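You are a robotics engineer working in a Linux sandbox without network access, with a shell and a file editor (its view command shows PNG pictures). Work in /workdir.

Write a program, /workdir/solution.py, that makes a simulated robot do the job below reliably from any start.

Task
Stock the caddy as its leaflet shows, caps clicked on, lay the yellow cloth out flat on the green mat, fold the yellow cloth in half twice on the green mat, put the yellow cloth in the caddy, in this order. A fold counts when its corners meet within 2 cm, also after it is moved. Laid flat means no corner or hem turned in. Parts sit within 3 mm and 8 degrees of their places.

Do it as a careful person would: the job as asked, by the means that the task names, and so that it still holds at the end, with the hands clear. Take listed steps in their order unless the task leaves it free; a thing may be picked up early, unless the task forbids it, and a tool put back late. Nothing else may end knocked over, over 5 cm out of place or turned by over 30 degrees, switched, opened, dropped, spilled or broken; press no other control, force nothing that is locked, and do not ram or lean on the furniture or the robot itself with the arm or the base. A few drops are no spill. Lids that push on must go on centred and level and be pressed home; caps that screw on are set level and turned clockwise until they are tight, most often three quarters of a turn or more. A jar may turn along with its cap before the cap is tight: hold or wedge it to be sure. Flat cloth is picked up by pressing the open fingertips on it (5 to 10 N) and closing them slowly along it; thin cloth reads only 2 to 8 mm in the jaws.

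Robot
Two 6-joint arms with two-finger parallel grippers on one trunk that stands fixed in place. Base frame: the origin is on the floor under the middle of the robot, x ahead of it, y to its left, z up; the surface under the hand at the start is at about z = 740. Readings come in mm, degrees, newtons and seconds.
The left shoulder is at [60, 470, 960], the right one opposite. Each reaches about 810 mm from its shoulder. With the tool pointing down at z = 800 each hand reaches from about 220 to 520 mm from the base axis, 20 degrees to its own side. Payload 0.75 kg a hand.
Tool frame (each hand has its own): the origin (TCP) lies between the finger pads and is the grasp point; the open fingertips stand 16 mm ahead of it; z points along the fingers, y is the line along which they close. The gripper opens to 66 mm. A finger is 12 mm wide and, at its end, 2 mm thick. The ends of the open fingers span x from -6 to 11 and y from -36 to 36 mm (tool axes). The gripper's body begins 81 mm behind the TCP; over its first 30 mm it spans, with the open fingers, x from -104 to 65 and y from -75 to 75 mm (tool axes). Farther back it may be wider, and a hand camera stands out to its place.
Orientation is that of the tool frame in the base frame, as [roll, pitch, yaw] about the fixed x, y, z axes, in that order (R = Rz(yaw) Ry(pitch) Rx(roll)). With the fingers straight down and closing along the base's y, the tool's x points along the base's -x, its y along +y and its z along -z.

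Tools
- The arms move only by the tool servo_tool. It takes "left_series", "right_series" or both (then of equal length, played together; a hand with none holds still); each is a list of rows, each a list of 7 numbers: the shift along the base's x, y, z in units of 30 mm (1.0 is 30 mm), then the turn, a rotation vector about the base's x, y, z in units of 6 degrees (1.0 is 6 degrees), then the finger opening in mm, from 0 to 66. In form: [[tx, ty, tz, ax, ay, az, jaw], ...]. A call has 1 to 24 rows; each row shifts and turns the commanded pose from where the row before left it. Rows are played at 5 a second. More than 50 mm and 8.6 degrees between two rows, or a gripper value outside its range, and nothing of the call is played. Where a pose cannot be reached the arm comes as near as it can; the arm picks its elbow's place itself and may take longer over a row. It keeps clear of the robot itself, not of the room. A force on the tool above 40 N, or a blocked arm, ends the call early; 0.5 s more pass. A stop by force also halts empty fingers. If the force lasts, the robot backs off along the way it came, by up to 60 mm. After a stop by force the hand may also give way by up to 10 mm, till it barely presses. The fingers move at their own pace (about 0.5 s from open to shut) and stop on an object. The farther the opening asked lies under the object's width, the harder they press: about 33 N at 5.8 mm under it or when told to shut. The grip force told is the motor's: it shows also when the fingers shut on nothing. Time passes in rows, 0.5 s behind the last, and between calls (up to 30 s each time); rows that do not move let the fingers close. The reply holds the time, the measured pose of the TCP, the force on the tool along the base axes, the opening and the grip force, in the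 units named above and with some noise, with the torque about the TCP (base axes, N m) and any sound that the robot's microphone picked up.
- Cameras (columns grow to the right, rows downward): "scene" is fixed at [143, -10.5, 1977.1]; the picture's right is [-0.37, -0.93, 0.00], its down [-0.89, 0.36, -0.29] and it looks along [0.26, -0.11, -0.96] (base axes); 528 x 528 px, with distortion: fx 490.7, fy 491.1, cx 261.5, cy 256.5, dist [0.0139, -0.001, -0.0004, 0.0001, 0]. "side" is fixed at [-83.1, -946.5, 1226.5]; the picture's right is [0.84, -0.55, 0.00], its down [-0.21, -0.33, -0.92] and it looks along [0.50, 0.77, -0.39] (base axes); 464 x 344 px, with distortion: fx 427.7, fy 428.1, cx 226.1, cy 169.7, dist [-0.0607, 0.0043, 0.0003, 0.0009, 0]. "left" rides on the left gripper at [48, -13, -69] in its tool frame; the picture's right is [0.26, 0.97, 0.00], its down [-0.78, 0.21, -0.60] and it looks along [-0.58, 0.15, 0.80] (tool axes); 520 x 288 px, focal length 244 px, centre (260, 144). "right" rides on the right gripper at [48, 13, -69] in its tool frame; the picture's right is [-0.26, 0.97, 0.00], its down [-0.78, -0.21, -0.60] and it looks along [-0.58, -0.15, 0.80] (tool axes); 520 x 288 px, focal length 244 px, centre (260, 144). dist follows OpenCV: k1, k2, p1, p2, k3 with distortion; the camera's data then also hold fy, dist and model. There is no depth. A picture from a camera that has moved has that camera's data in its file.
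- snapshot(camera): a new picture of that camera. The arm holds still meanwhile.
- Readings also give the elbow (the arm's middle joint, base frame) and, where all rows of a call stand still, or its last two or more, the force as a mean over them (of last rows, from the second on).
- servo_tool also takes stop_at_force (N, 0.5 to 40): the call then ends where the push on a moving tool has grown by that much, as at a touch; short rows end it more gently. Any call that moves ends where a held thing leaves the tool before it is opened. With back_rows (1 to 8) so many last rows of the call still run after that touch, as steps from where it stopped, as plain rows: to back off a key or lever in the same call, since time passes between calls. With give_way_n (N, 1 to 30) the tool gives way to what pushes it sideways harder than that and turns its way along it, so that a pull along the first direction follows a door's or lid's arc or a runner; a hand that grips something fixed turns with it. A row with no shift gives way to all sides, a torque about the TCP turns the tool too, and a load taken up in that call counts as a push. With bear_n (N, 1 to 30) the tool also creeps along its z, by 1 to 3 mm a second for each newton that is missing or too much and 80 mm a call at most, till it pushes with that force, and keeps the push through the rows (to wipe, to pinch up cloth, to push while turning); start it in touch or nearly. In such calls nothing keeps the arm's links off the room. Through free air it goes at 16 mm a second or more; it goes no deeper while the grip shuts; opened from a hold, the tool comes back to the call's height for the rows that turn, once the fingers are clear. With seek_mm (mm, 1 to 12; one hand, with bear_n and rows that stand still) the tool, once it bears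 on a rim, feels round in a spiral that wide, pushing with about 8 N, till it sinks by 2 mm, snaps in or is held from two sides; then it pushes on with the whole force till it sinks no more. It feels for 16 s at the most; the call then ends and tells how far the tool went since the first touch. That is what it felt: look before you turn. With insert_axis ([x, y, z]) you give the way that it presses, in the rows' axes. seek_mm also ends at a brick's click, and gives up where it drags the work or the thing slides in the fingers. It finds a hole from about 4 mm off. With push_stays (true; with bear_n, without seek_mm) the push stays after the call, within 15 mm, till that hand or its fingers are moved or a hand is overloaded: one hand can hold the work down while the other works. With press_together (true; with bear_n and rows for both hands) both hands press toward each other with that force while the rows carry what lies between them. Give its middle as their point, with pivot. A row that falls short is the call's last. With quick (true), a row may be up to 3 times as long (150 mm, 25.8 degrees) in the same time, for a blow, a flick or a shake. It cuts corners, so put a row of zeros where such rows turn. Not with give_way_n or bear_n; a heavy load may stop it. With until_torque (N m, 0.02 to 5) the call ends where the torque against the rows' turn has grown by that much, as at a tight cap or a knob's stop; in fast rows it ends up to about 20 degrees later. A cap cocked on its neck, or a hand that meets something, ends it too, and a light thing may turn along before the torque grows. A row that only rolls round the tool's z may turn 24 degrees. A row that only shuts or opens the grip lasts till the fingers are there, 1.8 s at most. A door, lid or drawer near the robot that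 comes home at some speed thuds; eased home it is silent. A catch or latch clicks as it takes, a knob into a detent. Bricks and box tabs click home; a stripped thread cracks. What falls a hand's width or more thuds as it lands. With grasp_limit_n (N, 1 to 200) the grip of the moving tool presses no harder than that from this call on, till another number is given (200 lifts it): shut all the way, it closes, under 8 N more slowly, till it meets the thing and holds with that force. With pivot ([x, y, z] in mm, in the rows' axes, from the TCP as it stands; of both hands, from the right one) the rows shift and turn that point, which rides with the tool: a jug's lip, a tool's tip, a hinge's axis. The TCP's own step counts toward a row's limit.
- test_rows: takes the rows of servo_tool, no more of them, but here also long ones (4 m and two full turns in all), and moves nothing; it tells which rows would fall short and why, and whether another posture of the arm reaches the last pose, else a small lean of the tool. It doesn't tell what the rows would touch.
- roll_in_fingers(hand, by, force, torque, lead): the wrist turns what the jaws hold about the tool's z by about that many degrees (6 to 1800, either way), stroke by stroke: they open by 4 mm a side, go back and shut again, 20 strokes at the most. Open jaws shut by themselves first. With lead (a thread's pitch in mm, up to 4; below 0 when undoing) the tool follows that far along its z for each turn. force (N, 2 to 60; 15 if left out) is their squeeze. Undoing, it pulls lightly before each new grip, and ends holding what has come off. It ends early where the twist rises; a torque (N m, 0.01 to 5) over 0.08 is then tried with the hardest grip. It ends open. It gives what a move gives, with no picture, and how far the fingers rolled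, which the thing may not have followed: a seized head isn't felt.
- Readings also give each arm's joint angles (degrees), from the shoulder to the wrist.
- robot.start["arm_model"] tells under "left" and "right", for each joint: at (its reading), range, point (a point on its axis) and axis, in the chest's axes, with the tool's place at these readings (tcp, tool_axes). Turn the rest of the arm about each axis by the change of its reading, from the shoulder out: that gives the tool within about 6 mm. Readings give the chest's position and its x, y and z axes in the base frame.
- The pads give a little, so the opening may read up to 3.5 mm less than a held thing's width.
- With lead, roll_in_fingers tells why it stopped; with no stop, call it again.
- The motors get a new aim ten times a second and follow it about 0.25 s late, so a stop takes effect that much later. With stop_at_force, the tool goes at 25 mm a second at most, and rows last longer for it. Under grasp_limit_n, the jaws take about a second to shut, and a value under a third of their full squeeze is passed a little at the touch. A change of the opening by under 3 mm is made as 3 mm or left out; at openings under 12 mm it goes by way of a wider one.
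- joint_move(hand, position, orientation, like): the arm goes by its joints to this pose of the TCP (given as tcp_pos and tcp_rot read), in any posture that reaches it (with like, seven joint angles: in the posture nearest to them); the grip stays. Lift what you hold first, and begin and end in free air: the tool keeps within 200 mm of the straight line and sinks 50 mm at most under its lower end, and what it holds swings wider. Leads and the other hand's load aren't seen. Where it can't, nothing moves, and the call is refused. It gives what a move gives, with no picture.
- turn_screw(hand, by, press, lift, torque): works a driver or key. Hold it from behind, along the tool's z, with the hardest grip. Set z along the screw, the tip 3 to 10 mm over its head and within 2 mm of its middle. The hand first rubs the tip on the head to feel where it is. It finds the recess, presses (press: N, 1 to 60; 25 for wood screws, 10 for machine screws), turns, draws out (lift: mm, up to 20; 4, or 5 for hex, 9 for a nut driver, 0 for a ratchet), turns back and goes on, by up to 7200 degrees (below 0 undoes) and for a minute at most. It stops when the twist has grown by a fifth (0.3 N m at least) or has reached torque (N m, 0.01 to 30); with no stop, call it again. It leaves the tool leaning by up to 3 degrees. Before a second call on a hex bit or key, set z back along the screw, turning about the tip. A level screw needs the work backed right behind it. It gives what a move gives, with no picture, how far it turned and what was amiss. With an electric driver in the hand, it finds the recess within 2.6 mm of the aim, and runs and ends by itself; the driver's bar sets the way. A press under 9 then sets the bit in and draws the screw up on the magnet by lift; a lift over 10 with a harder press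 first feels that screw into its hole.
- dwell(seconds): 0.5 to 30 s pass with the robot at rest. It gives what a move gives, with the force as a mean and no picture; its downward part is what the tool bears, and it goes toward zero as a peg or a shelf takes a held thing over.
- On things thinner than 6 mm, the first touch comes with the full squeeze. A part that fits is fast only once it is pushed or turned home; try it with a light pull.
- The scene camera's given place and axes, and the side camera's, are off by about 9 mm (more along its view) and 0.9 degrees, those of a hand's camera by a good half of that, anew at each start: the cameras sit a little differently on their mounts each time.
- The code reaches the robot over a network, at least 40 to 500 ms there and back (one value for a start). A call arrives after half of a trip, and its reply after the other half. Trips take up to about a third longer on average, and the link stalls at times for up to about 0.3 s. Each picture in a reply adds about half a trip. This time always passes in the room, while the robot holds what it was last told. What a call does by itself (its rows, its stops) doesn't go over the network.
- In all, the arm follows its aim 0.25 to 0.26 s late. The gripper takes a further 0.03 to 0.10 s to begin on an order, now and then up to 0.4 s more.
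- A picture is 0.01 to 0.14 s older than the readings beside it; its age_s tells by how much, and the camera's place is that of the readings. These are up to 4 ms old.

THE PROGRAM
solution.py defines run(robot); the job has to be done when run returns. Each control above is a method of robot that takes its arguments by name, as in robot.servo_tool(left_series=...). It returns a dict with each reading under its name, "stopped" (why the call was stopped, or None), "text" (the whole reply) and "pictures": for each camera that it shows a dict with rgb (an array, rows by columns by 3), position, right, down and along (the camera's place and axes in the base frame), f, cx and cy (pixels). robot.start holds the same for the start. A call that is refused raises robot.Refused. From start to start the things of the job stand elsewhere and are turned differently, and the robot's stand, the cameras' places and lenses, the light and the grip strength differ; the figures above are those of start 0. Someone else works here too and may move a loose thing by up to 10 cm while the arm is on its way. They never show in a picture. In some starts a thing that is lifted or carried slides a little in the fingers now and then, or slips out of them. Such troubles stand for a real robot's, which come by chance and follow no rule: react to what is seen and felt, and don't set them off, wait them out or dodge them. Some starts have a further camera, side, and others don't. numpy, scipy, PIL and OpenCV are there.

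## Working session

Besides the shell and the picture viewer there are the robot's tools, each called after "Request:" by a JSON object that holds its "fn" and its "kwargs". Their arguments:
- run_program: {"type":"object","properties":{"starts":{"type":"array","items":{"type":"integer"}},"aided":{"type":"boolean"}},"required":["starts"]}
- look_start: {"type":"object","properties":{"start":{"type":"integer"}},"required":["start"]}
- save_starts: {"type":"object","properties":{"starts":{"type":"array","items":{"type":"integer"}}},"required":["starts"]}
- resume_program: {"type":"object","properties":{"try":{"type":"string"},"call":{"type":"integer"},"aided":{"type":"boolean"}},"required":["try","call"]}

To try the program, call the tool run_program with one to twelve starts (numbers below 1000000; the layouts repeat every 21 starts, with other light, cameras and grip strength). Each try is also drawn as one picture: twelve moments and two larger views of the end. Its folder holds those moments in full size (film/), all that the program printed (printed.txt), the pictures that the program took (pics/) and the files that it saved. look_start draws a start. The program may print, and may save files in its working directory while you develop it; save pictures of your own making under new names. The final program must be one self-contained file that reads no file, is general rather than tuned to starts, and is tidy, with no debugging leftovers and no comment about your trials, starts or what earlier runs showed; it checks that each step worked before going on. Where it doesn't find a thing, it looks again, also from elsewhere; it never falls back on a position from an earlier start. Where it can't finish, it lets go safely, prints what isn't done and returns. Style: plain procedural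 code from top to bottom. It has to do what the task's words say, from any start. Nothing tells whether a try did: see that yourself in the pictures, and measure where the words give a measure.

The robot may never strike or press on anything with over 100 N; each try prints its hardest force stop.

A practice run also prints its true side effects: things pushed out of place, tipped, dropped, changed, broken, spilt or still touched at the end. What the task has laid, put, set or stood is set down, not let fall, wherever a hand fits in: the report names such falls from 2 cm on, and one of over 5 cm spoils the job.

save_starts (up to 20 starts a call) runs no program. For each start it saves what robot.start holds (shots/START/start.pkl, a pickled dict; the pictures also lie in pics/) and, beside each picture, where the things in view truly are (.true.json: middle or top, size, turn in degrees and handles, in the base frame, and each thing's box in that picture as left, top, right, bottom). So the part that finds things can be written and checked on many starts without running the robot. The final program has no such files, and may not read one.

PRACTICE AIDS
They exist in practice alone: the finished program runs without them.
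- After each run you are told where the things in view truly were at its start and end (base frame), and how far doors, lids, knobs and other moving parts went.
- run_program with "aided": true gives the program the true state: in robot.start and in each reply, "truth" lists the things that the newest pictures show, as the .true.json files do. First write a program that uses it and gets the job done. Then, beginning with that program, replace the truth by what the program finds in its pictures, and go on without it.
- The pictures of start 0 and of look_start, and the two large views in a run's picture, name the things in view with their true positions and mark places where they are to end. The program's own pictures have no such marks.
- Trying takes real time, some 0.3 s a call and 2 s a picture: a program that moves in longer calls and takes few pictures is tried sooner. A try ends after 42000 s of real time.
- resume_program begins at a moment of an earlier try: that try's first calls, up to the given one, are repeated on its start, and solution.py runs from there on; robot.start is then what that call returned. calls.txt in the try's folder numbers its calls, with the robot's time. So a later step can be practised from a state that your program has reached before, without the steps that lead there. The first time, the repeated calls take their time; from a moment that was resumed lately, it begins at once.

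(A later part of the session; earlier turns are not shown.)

```bash
cd /workdir && cat src/stock.py
```

```text
# ---------------------------------------------------------------- stocking the caddy

HOLES = {"bottle": (101.5, 69.5), "tube": (101.5, 21.7), "brush": (101.5, -20), "puffer": (101.5, -67.3)}
CLOSES = {"lid": "tube", "cap": "bottle"}
SEAT_HEIGHT = {"bottle": 4, "tube": 4, "brush": 4, "puffer": 4, "lid": 76, "cap": 90}  # of the foot, over the mat
ENTRY_HEIGHT = {"bottle": 26, "tube": 26, "brush": 26, "puffer": 26, "lid": 87, "cap": 110}
GRIP_HEIGHT = {"bottle": 60, "tube": 60, "brush": 62, "puffer": 50, "lid": 10, "cap": 12}
GRIP_FORCE = {"bottle": 25, "tube": 20, "brush": 25, "puffer": 28, "lid": 28, "cap": 28}
SQUEEZED = {"puffer": (31, 72)}  # heights between which the grip changes a part's outline
PAD = np.array([4.0, 0, 8])  # the middle of the pads, in the tool's frame
CARRY_HEIGHT = 122.0
PART_VIEWS = {"right": [((380, -430, 1020), 0, -20), ((360, -240, 1020), 20, -22), ((350, -100, 985), 50, -8)],
              "left": [((335, 90, 1010), -45, -22)]}


def seat_of(name):
    return from_caddy(np.array([*HOLES[CLOSES.get(name, name)], SEAT_HEIGHT[name]], float))


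def grip_width(name, across=0):
    if name == "brush":
        return 2 * (section(name, 50)[0] if across else BRUSH_HALF_WIDTH)
    return 2 * section(name, GRIP_HEIGHT[name])[0]


def gripper_pieces(opening):
    """Points all over each finger and each block of the gripper's body, in the tool's frame."""
    fingers = [np.array([[x, side * (opening / 2 + share * min(2 + 0.48 * d, 23)), TIP - d] for d in range(0, 85, 4)
                         for x in np.linspace(max(-0.42 * d, -29), min(10 + 0.27 * d, 27), 3 + d // 10)
                         for share in (0.1, 1)]) for side in (-1, 1)]
    blocks = [(np.linspace(-32, 22, 5), np.linspace(-76, 76, 13), (-68, -97)),
              (np.linspace(35, 66, 3), np.linspace(-5, 28, 3), (-66, -90)),
              (np.linspace(-106, -40, 5), np.linspace(-48, 48, 7), (-92, -135))]
    return fingers + [np.vstack([grid(xs, ys, z) for z in zs]) for xs, ys, zs in blocks]


def clearance(points, but=None):
    """The least distance from these points to the caddy, its leaflet and the parts."""
    local = to_caddy(points)
    gaps = [np.max(np.abs(local) - CADDY_HIGH, 1), S["leaflet"] + 0.3 * local[:, 2] - points[:, 0]]
    for name, foot in [*S["feet"].items(), *((name, seat_of(name)) for name in S["seated"])]:
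        if name not in (but, CLOSES.get(but)):
            heights, radii, _ = zip(*PROFILES[name])
            z = points[:, 2] - foot[2]
            radius = BRUSH_HALF_WIDTH if name == "brush" else np.interp(z, heights, radii)
            gaps.append(np.maximum(np.linalg.norm((points - foot)[:, :2], axis=1) - radius, z - heights[-1]))
    return np.min(gaps)


def strain(hand, pose):
    """How awkward a pose is for an arm: 0 when easy, over 100 when out of the question."""
    q, span = joints_at(hand, pose), wrist_span(hand, pose)
    return (200 * (not within_limits(hand, q) or span > 594) + max(0, span - 560) / 4 + max(0, 30 - abs(q[4]))
            + max(0, abs(q[3]) - 40) / 4 + max(0, abs(q[5]) - 110) / 4)


def would_reach(hand, poses):
    last, rows = tool_pose(hand), []
    for pose in poses:
        rows.append([*((pose[0] - last[0]) / 30).tolist(), *(turn_vector(pose[1] @ last[1].T) / 6).tolist(), OPEN])
        last = pose
    return not any("fall short" in key for key in call("test_rows", **{hand + "_series": rows}))


def grip_pose(name, foot, azimuth, lean):
    return pose_with(PAD, foot + GRIP_HEIGHT[name] * UP, tool_frame(azimuth, lean))


def grip_cost(name, foot, azimuth, lean, opening, rise):
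    pose = grip_pose(name, foot, azimuth, lean)
    points = np.vstack(gripper_pieces(opening)) @ pose[1].T + pose[0]
    to_heap = np.linalg.norm(points[points[:, 2] < TABLE + 35, None, :2] - S["heap"][:, :2], axis=2)
    return (max(strain("right", pose), strain("right", shifted(pose, rise * UP)))
            + 4 * max(0, 7 - clearance(points, name)) + max(0, 12 - np.min(to_heap, initial=99))
            + abs(wrap(azimuth - radial("right", foot))) / 40)


def plan_grips(name, foot, yaw):
    """Ways to carry a part to its seat, best first: lean, azimuth at the pick, azimuth at the seat, width held."""
    seat, plans = seat_of(name), []
    for lean in (0, 8, 14, 20, 26, 32, 38, 44):
        if name == "brush":
            pairs = [(yaw + k + flip, S["caddy"][2] + k, grip_width(name, k)) for k in (0, 90, -90) for flip in (-180, 0, 180)]
        else:
            azimuth = min(range(-45, 91, 15), key=lambda a: grip_cost(name, seat, a, lean, grip_width(name) + 6, 50))
            pairs = [(a, azimuth, grip_width(name)) for a in radial("right", foot) + np.arange(-90, 91, 15)]
        plans += [(grip_cost(name, foot, pick, lean, width + 16, CARRY_HEIGHT) + abs(lean - 18) / 6
                   + grip_cost(name, seat, place, lean, width + 6, 50), lean, pick, place, width)
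                  for pick, place, width in pairs]
    dbg("plans", [np.round(p, 1).tolist() for p in sorted(plans)[:2]])
    return [plan[1:] for plan in sorted(plans) if plan[0] < 200]


def note_heap(views):
    """Notes where on the mat the crumpled cloth lies."""
    places = grid(np.arange(250, 720, 10), S["caddy"][1] + np.arange(-200, 520, 10), TABLE + 4)
    free = np.array([sample(view["free"], project(view, places), order=0) for view in views])
    cloth = np.array([sample(colour_map(view, "cloth"), project(view, places)) for view in views])
    S["heap"] = places[(cloth * free).sum(0) > 0.75 * free.sum(0) + 0.2]


def note_parts(views):
    for name in PROFILES:
        if name not in S["seated"]:
            foot, score = search_part(name, views)
            dbg("seen", name, foot, round(score, 2))
            S["feet"].pop(name, None)
            if score > 0.25:
                S["feet"][name] = foot
    note_heap(views)


def survey(hand):
    return [look_from(hand, (np.array(place, float), tool_frame(azimuth, lean))) for place, azimuth, lean in PART_VIEWS[hand]]


def rise(hand, z):
    pose = tool_pose(hand)
    if pose[0][2] < z:
        go(hand, (at(pose[0], z), pose[1]))


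def descend(hand, pose, stages):
    """Comes down on a pose in stages, each of which puts right what the last one missed."""
    for height in stages:
        if not go(hand, shifted(pose, height * UP), step=26):
            return False
    return True


def pick_part(name, attempt):
    """Takes a standing part. Returns its pose in the tool's frame and the yaw it is to get, or None."""
    foot = S["feet"][name]
    middle = foot + height_of(name) / 2 * UP
    azimuth, least = radial("right", foot) + (0, 30, -30)[attempt % 3], max(0.38 - 0.04 * attempt, 0.26)
    first = look_from("right", viewpoint("right", middle, azimuth, 5, 200, 890))
    foot, score = search_part(name, [first], foot, 15)
    x, fit = fit_standing(name, [first], foot)
    dbg("first", name, x, round(score, 2), round(fit, 2))
    if score < 0.25 or fit < least:
        return None
    foot = S["feet"][name] = at(x, TABLE)
    for lean, azimuth, place, width in plan_grips(name, foot, x[2])[:8]:
        grip = grip_pose(name, foot, azimuth, lean)
        above = shifted(grip, (height_of(name) + 32 - GRIP_HEIGHT[name]) * UP)
        high = at(grip[0], max(890, above[0][2])), grip[1]
        if would_reach("right", [high, grip]):
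            break
    else:
        return None
    swing({"right": high})
    go("right", above, above)
    second = look("right")
    (x2, fit), yaw = fit_part(name, [second], standing, np.array([8, 8, 10.0]), x, (14, 8, 4, 2.5)), x[2]
    x, both = fit_part(name, [first, second], standing, np.array([8, 8, 10.0]), x2, (4, 2.5))
    dbg("second", x2, round(fit, 2), x, round(both, 2), lean, round(azimuth), place)
    if fit < least:
        return None
    if name == "brush":
        azimuth += x[2] - yaw
    grip = grip_pose(name, at(x, TABLE), azimuth, lean)
    S["jaw"]["right"] = min(width + 16, OPEN)
    if not descend("right", grip, (30, 12, 0)):
        return None
    dbg("off", tool_pose("right")[0] - grip[0])
    still(["right"], [0], grasp_limit_n=GRIP_FORCE[name])
    dbg("width", reading("right", "gripper_width"), reading("right", "grasp_force"))
    if abs(reading("right", "gripper_width") - width + 1.5) > 7:
        still(["right"], [min(width + 16, OPEN)])
        return None
    p, R = tool_pose("right")
    yaw = x[2] if name == "brush" else azimuth
    held = (at(x, TABLE) - p) @ R * [1, 0, 1], R.T @ turn([0, 0, yaw])
    return held, yaw + place - azimuth - S["caddy"][2]


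def tool_for(held, foot, yaw):
    return pose_with(held[0], foot, turn([0, 0, yaw]) @ held[1].T)


def held_pose(held):
    p, R = tool_pose("right")
    return p + R @ held[0], R @ held[1]


def blanked(view, pieces, margin):
    """The view with these convex pieces, each a set of points, left out."""
    hidden = np.zeros(view["free"].shape, np.uint8)
    for points in pieces:
        cv2.fillConvexPoly(hidden, cv2.convexHull(np.clip(project(view, points), -3000, 3000).astype(np.int32)), 1)
    return dict(view, free=view["free"] * (1 - cv2.dilate(hidden, np.ones((2 * margin + 1,) * 2, np.uint8))))


def without(view, poses):
    """The view with these parts, given with their poses, left out."""
    stacks = [rings(name, 20) @ R.T + p for name, (p, R) in poses.items()]
    return blanked(view, [np.vstack(pair) for stack in stacks for pair in zip(stack, stack[1:])], 3)


def without_gripper(view, hand, margin):
    if view["name"] == hand:
        return view
    p, R = tool_pose(hand)
    return blanked(view, [points @ R.T + p for points in gripper_pieces(reading(hand, "gripper_width"))], margin)


def in_front(view, pose, but=None):
    """The poses of the seated parts that are nearer to the camera than a pose."""
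    poses = {name: (seat_of(name), turn([0, 0, S["caddy"][2]])) for name in S["seated"] if name != but}
    distance = np.linalg.norm((pose[0] - view["t"])[:2])
    return {name: other for name, other in poses.items()
            if np.linalg.norm((other[0] - view["t"])[:2]) < distance - 20 or CLOSES.get(name, "") == but}


def hole_rims():
    """Samples of the rims of the rack's empty holes, in the caddy's frame."""
    out = [np.zeros((0, 9))]
    for name in set(HOLES) - set(S["seated"]):
        corners = rings(name)[0] + 0.5 * np.array([towards(a) for a in np.arange(0, 360, 7.5)])
        if name == "brush":
            corners = np.array([[7.5, 13.5, 0], [-7.5, 13.5, 0], [-7.5, -13.5, 0], [7.5, -13.5, 0]])
        corners = corners[::2 if name != "brush" else 1] + at(HOLES[name], RACK_HIGH[2])
        out += [line_samples(a, b, np.cross(unit(b - a), UP), 2.5) for a, b in zip(corners, np.roll(corners, -1, 0))]
    return np.vstack(out)


def sunk(pose):
    """The heights on a part that the rack hides."""
    return -1, TABLE + RACK_HIGH[2] + 2 - pose[0][2]


def rack_edges(view, radius):
    """Edges of the caddy, of its empty holes and of the parts that stand in it, all placed in the room."""
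    upright = turn([0, 0, S["caddy"][2]])
    seated = {name: (seat_of(name), upright) for name in S["seated"]}
    bare = without(view, seated)
    points, pixels, normals = caddy_edges(bare, radius)
    edges = [(from_caddy(points), pixels, normals)]
    rims = hole_rims()
    rims = np.c_[from_caddy(rims[:, :3]), rims[:, 3:6] @ upright.T, rims[:, 6:] @ upright.T]
    if len(rims):
        pixels, normals, found = find_edges(bare, np.minimum(brightness(view), 90), rims, radius, 5)
        edges.append((rims[found, :3], pixels[found], normals[found]))
    for name, pose in seated.items():
        points, pixels, normals = part_edges(without(view, in_front(view, pose, name)), name, pose, radius,
                                             sunk(pose))[0]
        edges.append((points @ upright.T + pose[0], pixels, normals))
    return [np.vstack(column) for column in zip(*edges)]


def sight(name, held):
    """Sees the held part and the rack with both hands' cameras, and notes if the caddy has crept.

    Returns how the part lies in the fingers; the same with the arm's own error added, to steer by; and how much of the
    part's outline agrees."""
    still(["right"], [0])
    views, (p, R) = [look(hand) for hand in HANDS], tool_pose("right")
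    grip = held[0] + held[1][:, 2] * GRIP_HEIGHT[name]

    def in_tool(x):
        turned = turn([x[15], x[16], 0]) @ held[1] @ turn([0, 0, x[17]])
        return grip + x[12:15] - turned[:, 2] * GRIP_HEIGHT[name], turned

    def scene(x):
        fitted = [dict(view, R=view["R"] @ turn(y[:3]), t=view["t"] + y[3:] - at(x[18:], 0))
                  for view, y in zip(views, (x[:6], x[6:12]))]
        swivel = fitted[1]["R"] @ views[1]["R"].T
        foot, axes = in_tool(x)
        return fitted, (fitted[1]["t"] + swivel @ (p + R @ foot - views[1]["t"]), swivel @ R @ axes)

    def errors(x):
        fitted, (foot, axes) = scene(x)
        return (np.concatenate([edge_errors(view, *edges) for view, edges in zip(fitted, rack)]),
                np.concatenate([edge_errors(view, e[0] @ axes.T + foot, *e[1:]) for view, (e, _) in zip(fitted, part)]))

    start = x = np.r_[S.get("drift", np.zeros(12)), np.zeros(8)]
    drift = 1.0 if "drift" in S else 3.0
    spread = np.r_[[0.3] * 3, [2 * drift] * 3, [0.2] * 3, [drift] * 3, 2, 0.7, 3, 1.5, 4, 2.5, 1, 1]
    for radius in (10, 6, 4, 2.5, 2.5):
        fitted, pose = scene(x)
        rack = [rack_edges(without(without_gripper(view, "right", 4), {name: pose}), radius) for view in fitted]
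        part = [part_edges(without(without_gripper(view, "right", 0), in_front(view, pose)), name, pose, radius, hidden)
                for view, hidden in zip(fitted, (sunk(pose), SQUEEZED.get(name, sunk(pose))))]
        x = least_squares(lambda x: np.r_[0.5 * softened(np.concatenate(errors(x)), radius / 4), (x - start) / spread],
                          x, x_scale=spread, max_nfev=8).x
    fit = (np.abs(errors(x)[1]) < 1.3).sum() / max(sum(count for _, count in part), 25)
    S["drift"], S["caddy"] = x[:12] * np.repeat([0, 1, 0, 1], 3), S["caddy"] + at(x[18:], 0)
    S["FIT"], (foot, axes) = scene(np.r_[x[:18], 0, 0])
    dbg("sight", x, round(fit, 2), [len(e[0]) for e in rack], [len(e[0][0]) for e in part], name,
        "EST", foot + axes[:, 2] * height_of(name) / 2 - seat_of(name) - height_of(name) / 2 * UP, round(tilt(axes)), "TRUE", true_off(name))
    return in_tool(x), ((foot - p) @ R, R.T @ axes), fit


def tilt(axes):
    return np.degrees(np.arccos(min(axes[2, 2], 1.0)))


def caddy_agreement(view):
    """The share of the caddy's visible outline that is found where the caddy is thought to be."""
    view = without(without_gripper(view, "right", 5), {name: standing([*seat_of(name)[:2], 0]) for name in S["seated"]})
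    fitted, edges = fitted_to_caddy(view, (8, 4, 2.5), (0.4, 0.4, 0.4, 3, 3, 3))
    outline = from_caddy(box_outline(CADDY_LOW, CADDY_HIGH, to_caddy(view["t"]), 6)[:, :3])
    moved = np.linalg.norm(fitted["t"] - view["t"])
    share = len(edges[0]) / max(sample(view["free"], project(fitted, outline), order=0).sum(), 20)
    dbg("caddy agrees", round(share, 2), round(moved, 1))
    return share if moved < 9 else 0


def find_caddy(hand):
    """Finds the caddy anew after it has been moved."""
    middle = from_caddy(np.zeros(3))
    views = [without_gripper(look_from(hand, viewpoint(hand, middle, radial(hand, middle) + azimuth, 10, 450)), "right", 5)
             for azimuth in (-15, 5)]
    caddy = max((search_caddy(view, S["caddy"], 120) for view in views), key=lambda found: found[1])[0]
    for radius in (12, 8, 4, 2.5):
        edges = [caddy_edges(view, radius, caddy) for view in views]
        caddy = least_squares(lambda x: softened(np.concatenate(
            [edge_errors(view, from_caddy(e[0], x), *e[1:]) for view, e in zip(views, edges)] + [0.01 * (x - caddy)]),
            radius / 4), caddy).x
    dbg("caddy", S["caddy"], "->", caddy)
    S["caddy"] = caddy


def watch(name):
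    """Brings the left hand's camera to bear on a part's seat, making sure of the caddy's place."""
    for attempt in range(2):
        target = at(seat_of(name), TABLE + 0.5 * ENTRY_HEIGHT[name] + 20)
        view = look_from("left", viewpoint("left", target, radial("left", target) + 7, 24, 320, 920))
        if attempt or caddy_agreement(view) > 0.4:
            return
        find_caddy("left")


def mouth_of(name):
    """The mouth of a part's seat, and axes there: outwards from the shoulder, leftwards and up."""
    mouth = at(seat_of(name), TABLE + ENTRY_HEIGHT[name])
    return mouth, turn([0, 0, radial("right", mouth)])


def off_mouth(name, steer):
    mouth, axes = mouth_of(name)
    dbg("   at", (held_pose(steer)[0] - mouth) @ axes, reading("right", "contact_force"), S["sounds"])
    return (held_pose(steer)[0] - mouth) @ axes


def lead_foot(name, steer, *offsets, step=9):
    """Shifts the tool so that the held part's foot passes through these offsets from the mouth of its seat."""
    now, axes = off_mouth(name, steer), mouth_of(name)[1]
    go("right", *[shifted(tool_pose("right"), axes @ (offset - now)) for offset in np.array(offsets)], step=step, rest=1)
    return off_mouth(name, steer)


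def upright_at(name, held, yaw, offset):
    mouth, axes = mouth_of(name)
    return tool_for(held, mouth + axes @ offset, yaw + S["caddy"][2])


def insert(name, steer, yaw):
    """Lowers the part into its seat until it bears there. False if it has met the rim instead.

    A part for the rack lands a little short and slides outwards until it sinks in; a cap comes straight down."""
    depth, short = ENTRY_HEIGHT[name] - SEAT_HEIGHT[name], 0 if name in CLOSES else -2.5
    S["sounds"] = ""
    lead_foot(name, steer, (short - 2, -1, 6))
    for _ in range(3):
        off = lead_foot(name, steer, (short, 0, 2))
        if abs(off[0] - short) < 1.6 and abs(off[1]) < 0.7:
            break
    off = lead_foot(name, steer, (short, 0, -2), (short / 2, 0, -3.5), (0, 0, -5))
    if off[2] > -3:
        off = lead_foot(name, steer, (0, -1.5, -3), (0, 1.5, -3), (0, 0, -3.5))
    if off[2] > -3:
        return False
    for height in (-0.6 * depth, -depth, -depth):
        if off[2] > 2 - depth:
            go("right", upright_at(name, steer, yaw, (0, 0, height)), step=9, rest=1)
            off = off_mouth(name, steer)
    if name in CLOSES and off[2] > 5 - depth:
        off = lead_foot(name, steer, *[(*(4 * towards(a)[:2]), off[2]) for a in range(0, 361, 60)], (0, 0, off[2] - 2))
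    return off[2] < 6 - depth and press(["right"], 4)


def press_until_snap(pose):
    """Bears down harder and harder until something snaps, or the tool sinks well below a pose. True if it has snapped."""
    for force in (12, 19, 26, 32):
        if S["jaw"]["right"] == 0 and reading("right", "gripper_width") > 9 and S["top press"]: break  # dev
        if "snap" not in S["sounds"] and tool_pose("right")[0][2] > pose[0][2] - 4:
            press(["right"], force)
            dbg("   press", force, tool_pose("right")[0] - pose[0], reading("right", "contact_force"), S["sounds"], true_off(S["name"]))
    press(["right"], 0)
    return "snap" in S["sounds"]


def click_on(name, held):
    """Presses home a cap or lid that sits on its neck: as it is held, and if it slides in the grip, with the fingertips.

    True if it has snapped on; otherwise it is taken again."""
    grip = tool_pose("right")
    on_top = pose_with(np.array([9, 0, TIP]), held_pose(held)[0] + (height_of(name) - 4) * UP, grip[1])
    S["name"] = name  # dev
    if press_until_snap(grip):
        return True
    release(name)
    still(["right"], [0])
    if descend("right", on_top, (22, 5)) and press_until_snap(on_top):
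        return True
    go("right", shifted(tool_pose("right"), 25 * UP))
    still(["right"], [grip_width(name) + 16])
    descend("right", grip, (22, 0))
    still(["right"], [0], grasp_limit_n=GRIP_FORCE[name])
    return False


def is_seated(name, steer):
    foot, axes = held_pose(steer)
    off = foot - seat_of(name)
    return np.linalg.norm(off[:2]) < 5.5 and off[2] < 11 and tilt(axes) < 8


def seat_part(name, held, yaw):
    """Brings the held part over its seat and sets it in. Returns how it lies in the fingers, and True if it is in."""
    go("right", upright_at(name, held, yaw, (-45, -20, CARRY_HEIGHT - ENTRY_HEIGHT[name])), step=30)
    watch(name)
    steer, aims = held, [(0, 0), (0, 0), (0, -2), (0, 2), (2, 0), (-2, 0), (1, -3.5), (1, 3.5)]
    for attempt in range(11):
        if reading("right", "gripper_width") < 4 or not aims:
            break
        off = off_mouth(name, steer)
        if off[2] < 5:
            lead_foot(name, steer, (*off[:2], 18), step=20)
        go("right", *[upright_at(name, steer, yaw, offset) for offset in ((-26, -12, 26), (-10, -5, 13))], step=20)
        held, steer, fit = sight(name, held)
        if fit < 0.35 - 0.01 * attempt or off_mouth(name, steer)[2] < 6 or tilt(held_pose(steer)[1]) > 3.5 + attempt / 3:
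            continue
        aim = mouth_of(name)[1] @ at(aims.pop(0), 0) @ tool_pose("right")[1]
        if not insert(name, (steer[0] - aim, steer[1]), yaw):
            continue
        if name in CLOSES:
            seated = click_on(name, held)
        else:
            press(["right"], 0)
            held, steer, fit = sight(name, held)
            seated = fit > 0.3 and is_seated(name, steer)
        if seated:
            return held, True
    return held, False


def carry_height(held):
    go("right", shifted(tool_pose("right"), (TABLE + CARRY_HEIGHT - held_pose(held)[0][2]) * UP), step=30)


def release(name):
    still(["right"], [min(max(reading("right", "gripper_width"), grip_width(name)) + 12, OPEN)])
    go("right", shifted(tool_pose("right"), (height_of(name) - GRIP_HEIGHT[name] + 35) * UP), step=20)


def set_part(name, held, yaw):
    """Carries the held part to its seat and sets it in. If it will not go in, it is stood back where it was."""
    foot, axes = held_pose(held)
    S["feet"].pop(name)
    carry_height(held)
    held, seated = seat_part(name, held, yaw)
    if seated:
        release(name)
        S["seated"].append(name)
    elif reading("right", "gripper_width") > 4:
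        swing({"left": PARKED["left"]})
        carry_height(held)
        pose = tool_for(held, at(foot, TABLE), heading(axes[:, 0]))
        descend("right", pose, (CARRY_HEIGHT, 30, 10, 0))
        release(name)
    return seated


def stock(name):
    for attempt in range(6):
        rise("right", 890)
        if attempt or name not in S["feet"]:
            note_parts(survey("right"))
        got = name in S["feet"] and pick_part(name, attempt)
        done = got and set_part(name, *got)
        swing({"left": PARKED["left"]})
        if done:
            return
    raise Stuck(f"the {name} could not be put in its place")
```

```bash
cd /workdir && cat src/cloth.py
```

```text
# ---------------------------------------------------------------- seeing the cloth

SIDE = 294.0
CELL = 1.5
LEFTWARD = {"left": 1, "right": -1}
HEAPED, FLAT = (2, 12, 24, 36), (2,)  # the heights at which the cloth is looked for


def learn_scene():
    """Puts the scene camera right on the caddy, and finds the mat's front edge with it."""
    raw = look("scene")
    fits = [fitted_to_caddy(view, (6, 4, 2.5)) for view in aimed_at_caddy(raw, 2.5, 3)]
    view = max(fits, key=lambda fit: len(fit[1][0]))[0]
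    S["model"]["scene"] = np.r_[turn_vector(raw["R"].T @ view["R"]), raw["R"].T @ (view["t"] - raw["t"])]
    learn_colour_cast("scene", [view])
    xs, ys = S["caddy"][0] + np.arange(-330, -140), S["caddy"][1] + np.arange(-100, 400, 20)
    places = np.dstack([*np.meshgrid(xs, ys), np.full((len(ys), len(xs)), TABLE)])
    mat = ndimage.minimum_filter1d(sample(mat_colour(view), project(view, places)) > 0.5, 9)
    S["front"] = np.percentile([xs[row.argmax()] - 4 for row in mat if row.any()], 30)
    dbg("scene", S["model"]["scene"], [len(f[1][0]) for f in fits], S["front"], S["caddy"])


def on_mat(depth, aside):
    """The place on the mat so far behind its front edge and so far left of the caddy's middle."""
    return np.array([S["front"] + depth, S["caddy"][1] + aside, TABLE])


def cloth_chart(views, middle, heights, reach=330):
    """The table seen from above round a place: which cells hold the cloth, and where the first cell lies.

    A cell holds it if, at one of the heights, no view shows the mat there and one shows cloth; two must higher up."""
    steps = np.arange(-reach, reach, CELL)
    places = np.dstack([*np.meshgrid(middle[0] + steps, middle[1] + steps), np.full((len(steps),) * 2, TABLE)])
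    maps = [np.dstack([(1 + colour_map(view, colour)) * view["free"] for colour in ("cloth", "mat")]).astype(np.float32)
            for view in views]
    cloth = 0
    for height in heights:
        seen = np.sort([cv2.remap(both, project(view, places + height * UP).astype(np.float32), None, cv2.INTER_LINEAR) - 1
                        for view, both in zip(views, maps)], 0)[-2:]
        agreed = seen[-1 if height == heights[0] else 0, ..., 0]
        cloth = np.maximum(cloth, np.minimum(agreed, 1 - seen[-1, ..., 1]))
    labels, count = ndimage.label(ndimage.binary_closing((cloth > 0.35) & (places[..., 0] > S["front"]), iterations=2))
    largest = 1 + np.argmax(np.bincount(labels.ravel(), minlength=2)[1:])
    return ndimage.binary_fill_holes(labels == largest), places[0, 0]


def depth_map(chart):
    """A function that tells how far points lie inside the cloth's outline."""
    depth = CELL * (ndimage.distance_transform_edt(chart[0]) - ndimage.distance_transform_edt(~chart[0]))
    return lambda points: sample(depth, (points - chart[1])[..., :2] / CELL, -99.0)


def area_of(chart):
    """The cloth's outline as a share of its whole area."""
    return chart[0].sum() * (CELL / SIDE)**2


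def middle_of(chart):
    return chart[1] + CELL * at(ndimage.center_of_mass(chart[0])[::-1], 0)


def outline_of(chart):
    """Points 2 mm apart round the cloth, anticlockwise."""
    contour = max(cv2.findContours(chart[0].astype(np.uint8), cv2.RETR_EXTERNAL, cv2.CHAIN_APPROX_NONE)[0], key=len)
    points = chart[1] + CELL * np.c_[ndimage.gaussian_filter1d(contour[::-1, 0] + 0.0, 1, axis=0, mode="wrap"), np.zeros(len(contour))]
    way = np.r_[0, np.cumsum(np.linalg.norm(np.diff(points, axis=0), axis=1))]
    return np.column_stack([np.interp(np.arange(0, way[-1], 2), way, column) for column in points.T])


def tips_of(outline):
    """The outline's points that stick out: index, and how unlike a clean corner each is."""
    def arms(reach):
        return [(np.roll(outline, k, 0) - outline) / np.linalg.norm(np.roll(outline, k, 0) - outline, axis=1)[:, None]
                for k in (-reach, reach)]

    angles = [np.degrees(np.arctan2(np.cross(a, b)[:, 2], (a * b).sum(1))) % 360 for a, b in map(arms, (7, 14, 26))]
    sharpness = (angles[0] + angles[1]) / 2
    found = np.flatnonzero((sharpness == ndimage.minimum_filter1d(sharpness, 25, mode="wrap")) & (sharpness < 166))
    return [(i, np.mean([max(angle[i] - 97, 0.6 * (87 - angle[i]), 0) for angle in angles])) for i in found]


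def rectangle_of(outline):
    """The corners, anticlockwise, of the four straight sides that fit an outline, and how far each lies off it."""
    corners = np.c_[cv2.boxPoints(cv2.minAreaRect(outline[:, :2].astype(np.float32))), np.full(4, TABLE)]
    corners = corners[np.argsort([heading(corner - corners.mean(0)) for corner in corners])]
    for width in (25, 8):
        lines = []
        for a, b in zip(corners, np.roll(corners, -1, 0)):
            share, off = (outline - a) @ (b - a) / np.sum((b - a)**2), np.cross(unit(b - a), outline - a)[:, 2]
            near = (np.abs(share - 0.5) < 0.44) & (np.abs(off) < width)
            slope, start = np.polyfit(share[near], off[near], 1) if near.sum() > 15 else (0, 0)
            ends = [[*(end + by * np.cross(UP, unit(b - a)))[:2], 1] for end, by in ((a, start), (b, start + slope))]
            lines.append(np.cross(*ends))
        meets = np.cross(np.roll(lines, 1, 0), lines)
        corners = np.c_[meets[:, :2] / meets[:, 2:], np.full(4, TABLE)]
    rim = np.vstack([np.linspace(a, b, 60, endpoint=False) for a, b in zip(corners, np.roll(corners, -1, 0))])
    gaps = np.linalg.norm(rim[:, None] - outline, axis=2)
    return corners, max(gaps.min(1).max(), gaps.min(0).max())


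def sides_of(corners):
    return np.linalg.norm(np.roll(corners, -1, 0) - corners, axis=1)


def overlook(hand, middle):
    """The cost and pose for a hand's camera to have the whole cloth in view between the fingers, from its own side."""
    camera, options = camera_in_tool(hand), []
    for azimuth in range(26, 111, 14):
        for lean in range(-8, 21, 7):
            for distance in (400, 450, 500):
                R = tool_frame(-azimuth * LEFTWARD[hand], lean)
                aim = middle - R @ [30, 24 * LEFTWARD[hand], 0]
                pose = pose_with(camera["t"] + distance * camera["R"][:, 2], aim, R)
                options.append((strain(hand, pose) + abs(azimuth - 82) / 5 + abs(lean) / 3 + abs(distance - 480) / 12, pose))
    return min(options, key=lambda option: option[0])


def find_cloth():
    """Looks at the cloth with the scene camera and the hands' cameras. Returns the views and its middle."""
    swing(PARKED, OPEN)
    views = [look("scene")]
    for search in (None, on_mat(200, 300), on_mat(200, 560), on_mat(170, 0)):
        if search is not None:
            hand = "left" if search[1] > S["caddy"][1] + 100 else "right"
            views.append(look_from(hand, overlook(hand, search)[1]))
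        chart = cloth_chart(views, on_mat(250, 270), (10,), 520)
        if area_of(chart) > 0.05:
            break
    else:
        raise Stuck("the cloth is nowhere to be seen")
    middle = middle_of(chart)
    for _ in range(2):
        options = {hand: overlook(hand, middle) for hand in HANDS}
        hands = [hand for hand in HANDS if options[hand][0] < 150]
        swing({hand: options[hand][1] if hand in hands else PARKED[hand] for hand in HANDS}, OPEN)
        views += [look(hand) for hand in hands]
        aimed, middle = middle, middle_of(cloth_chart(views, middle, (10,)))
        if np.linalg.norm(middle - aimed) < 14:
            break
    return views, middle


def shows_cloth(places):
    """The share of these places at which the scene camera sees the cloth."""
    view = look("scene")
    return sample(colour_map(view, "cloth"), project(view, places)).mean()


def has_moved(views, middle, hands):
    """True if these hands' cameras now see bare mat where the views showed the cloth."""
    before = ndimage.binary_erosion(cloth_chart(views, middle, HEAPED)[0], iterations=7)
    now = cloth_chart(views + [look(hand) for hand in hands], middle, HEAPED)[0]
    dbg("lost", round((before & ~now).sum() * CELL**2))
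    return (before & ~now).sum() * CELL**2 > 400


# ---------------------------------------------------------------- handling the cloth

FINGERTIP = np.array([5.0, 0, TIP])
PINCH_OPENING = 50.0
SHUT = 1.0  # the opening asked for on cloth: a harder squeeze would crease it
GRIPPER = np.vstack(gripper_pieces(PINCH_OPENING))
LEVEL_HOLD = {hand: tool_frame(-87 * side, 6) for hand, side in LEFTWARD.items()}  # for an edge held from left to right


def tip_pose(place, azimuth, lean):
    """The pose that puts the lowest part of the fingers' ends at a place."""
    return pose_with(FINGERTIP + [np.clip(lean / 3, -5, 5), 0, 0], place, tool_frame(azimuth, lean))


def tip_of(hand):
    p, R = tool_pose(hand)
    return p + R @ FINGERTIP


def holds(hand):
    return SHUT + 0.6 < reading(hand, "gripper_width") < 25


def effort(hand, pose):
    """How awkward a pose is for an arm, and how near the stocked caddy: 0 when easy, over 100 when out of the question."""
    cost = strain(hand, pose) + 6 * max(0, joints_at(hand, pose)[1] - 63)
    return cost if cost > 100 else cost + 12 * max(0, 10 - clearance(GRIPPER @ pose[1].T + pose[0]))


def stance(hand, places, azimuth):
    """How awkward it is to have the fingertips at these places with this azimuth, and the best lean for it."""
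    return min((lean / 4 + max(effort(hand, tip_pose(place, azimuth, lean)) for place in places), lean) for lean in range(0, 41, 5))


def keep_apart(poses):
    """True if the two grippers keep clear of each other at these poses."""
    clouds = [GRIPPER[::3] @ R.T + p for p, R in poses.values()]
    return np.linalg.norm(clouds[0][:, None] - clouds[1], axis=2).min() > 45


def hover(poses, opening):
    return swing({hand: shifted(pose, 110 * UP) for hand, pose in poses.items()}, opening)


def touch_down(poses, force):
    """Brings the fingertips down on the cloth and has them bear on it. False if something was in the way."""
    return all(follow({hand: [shifted(pose, height * UP)] for hand, pose in poses.items()}, step=26)
               for height in (28, 10, 1)) and press(poses, force)


def lift_off(hands, by=110):
    follow({hand: [shifted(tool_pose(hand), by * UP)] for hand in hands}, step=30)


def close_on_cloth(hands):
    """Closes the fingers slowly and gently. True if all these hands then hold something."""
    jaws = np.arange(SHUT, max(S["jaw"][hand] for hand in hands) - 3, 4)[::-1]
    send({hand: np.array([[*(-0.004 * UP), 0, 0, 0, jaw] for jaw in jaws]) for hand in hands}, grasp_limit_n=12)
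    still(hands, [SHUT] * 2)
    dbg("pinch", [(h, tip_of(h), reading(h, "gripper_width")) for h in hands])
    return all(holds(hand) for hand in hands)


def pinch(poses, force=7):
    """Presses the open fingertips on the cloth at these poses and closes them along it. True if all hold it."""
    return touch_down(poses, force) and close_on_cloth(poses)


def shift_with_fingers(hand, shift, jaws, **options):
    """Shifts the tool evenly, keeping its push, while the fingers go through these openings."""
    pose, q = tool_pose(hand), true_joints(hand)
    shares = np.linspace(0, 1, len(jaws) + 1)[1:]
    rows = rows_for(hand, [joints_at(hand, shifted(pose, share * shift), q) for share in shares], S["push"][hand])
    rows[:, 6], S["jaw"][hand] = jaws, jaws[-1]
    send({hand: rows}, **options)


def let_go(hands, opening=34, rise=110):
    """Opens the fingers and draws them back along their own line."""
    still(hands, np.linspace(12, opening, 4))
    follow({hand: [shifted(tool_pose(hand), -25 * tool_pose(hand)[1][:, 2])] for hand in hands}, step=14)
    lift_off(hands, rise)


def slide(strokes, force=6):
    """Presses shut fingertips on the cloth and draws it along. A stroke is a list of places for a hand."""
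    starts = {}
    for hand, stroke in strokes.items():
        (cost, lean), azimuth = min((stance(hand, stroke, radial(hand, stroke[0]) + by), radial(hand, stroke[0]) + by)
                                    for by in (0, 25, -25, 50, -50))
        if cost < 150:
            starts[hand] = tip_pose(stroke[0], azimuth, lean)
    if starts and hover(starts, 0):
        if touch_down(starts, force):
            follow({hand: [shifted(tool_pose(hand), place - strokes[hand][0]) for place in strokes[hand][1:]] for hand in starts},
                   step=8, push=-force * UP)
            dbg("slid", [(h, tip_of(h) - strokes[h][-1]) for h in starts])
        lift_off(starts)


def held_line():
    """The middle of the line between both hands' fingertips, the yaw square to it, and half its length."""
    left, right = tip_of("left"), tip_of("right")
    return (left + right) / 2, wrap(heading(left - right) - 90), np.linalg.norm(left - right) / 2


def stretch():
    """Draws the hands apart until the cloth between them holds them back."""
    for step in range(16):
        _, yaw, before = held_line()
        done = follow({hand: [shifted(tool_pose(hand), 7 * side * towards(yaw + 90))] for hand, side in LEFTWARD.items()})
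        half = held_line()[2]
        if not done or step and half - before < 4.5 or half > 0.62 * SIDE:
            break
    dbg("stretched", step, round(2 * half))


def carried(hand, place, R):
    """A pose with the fingertips at a place, tipped away from the shoulder as far as the arm's reach asks."""
    across = np.cross(towards(radial(hand, place)), UP)
    for by in range(0, 60, 2):
        pose = pose_with(FINGERTIP, place, turn(by * across) @ R)
        if wrist_span(hand, pose) < 578:
            break
    return pose


def line_poses(middle, yaw, half, frames=LEVEL_HOLD):
    """Poses for both hands at the ends of a line (its middle, the yaw square to it, half its length), tipped clear of each other."""
    for by in range(0, 46, 3):
        poses = {hand: carried(hand, middle + side * half * towards(yaw + 90), turn(-side * by * towards(yaw)) @ frames[hand])
                 for hand, side in LEFTWARD.items()}
        if keep_apart(poses):
            break
    return poses


def carry(stations, step=28):
    """Leads both hands through stations, each of which has a pose for either."""
    return follow({hand: [station[hand] for station in stations] for hand in HANDS}, step=step)


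def trail(end, direction, length, tilt=0, run_up=0):
    """The way, with the fingers' tilt, that lays down what hangs so far from the fingertips and ends at a place.

    Over the run-up only the hem touches and is drawn along."""
    return [(end - back * direction + height * UP, share * tilt) for back, height, share in (
        (1.1 * length + run_up, length + 25, 0), (1.08 * length + run_up, length, 0), (0.88 * length, 0.82 * length, 0.3),
        (0.45 * length, 0.34 * length + 8, 0.8), (0.18 * length, 0.1 * length + 16, 1), (0, 20, 1))]


def set_down(hands):
    """Lowers whatever these hands hold of the cloth onto the mat, and lets go."""
    for hand in hands:
        if holds(hand):
            (_, R), tip, goal = tool_pose(hand), tip_of(hand), on_mat(150, 280 + 70 * LEFTWARD[hand])
            if tip[2] > TABLE + 30:
                go(hand, *[carried(hand, at(goal, z), tool_frame(radial(hand, goal), 0)) for z in (max(tip[2], TABLE + 150), TABLE + 35)], step=28)
        let_go([hand])
        swing({hand: PARKED[hand]}, OPEN)
```

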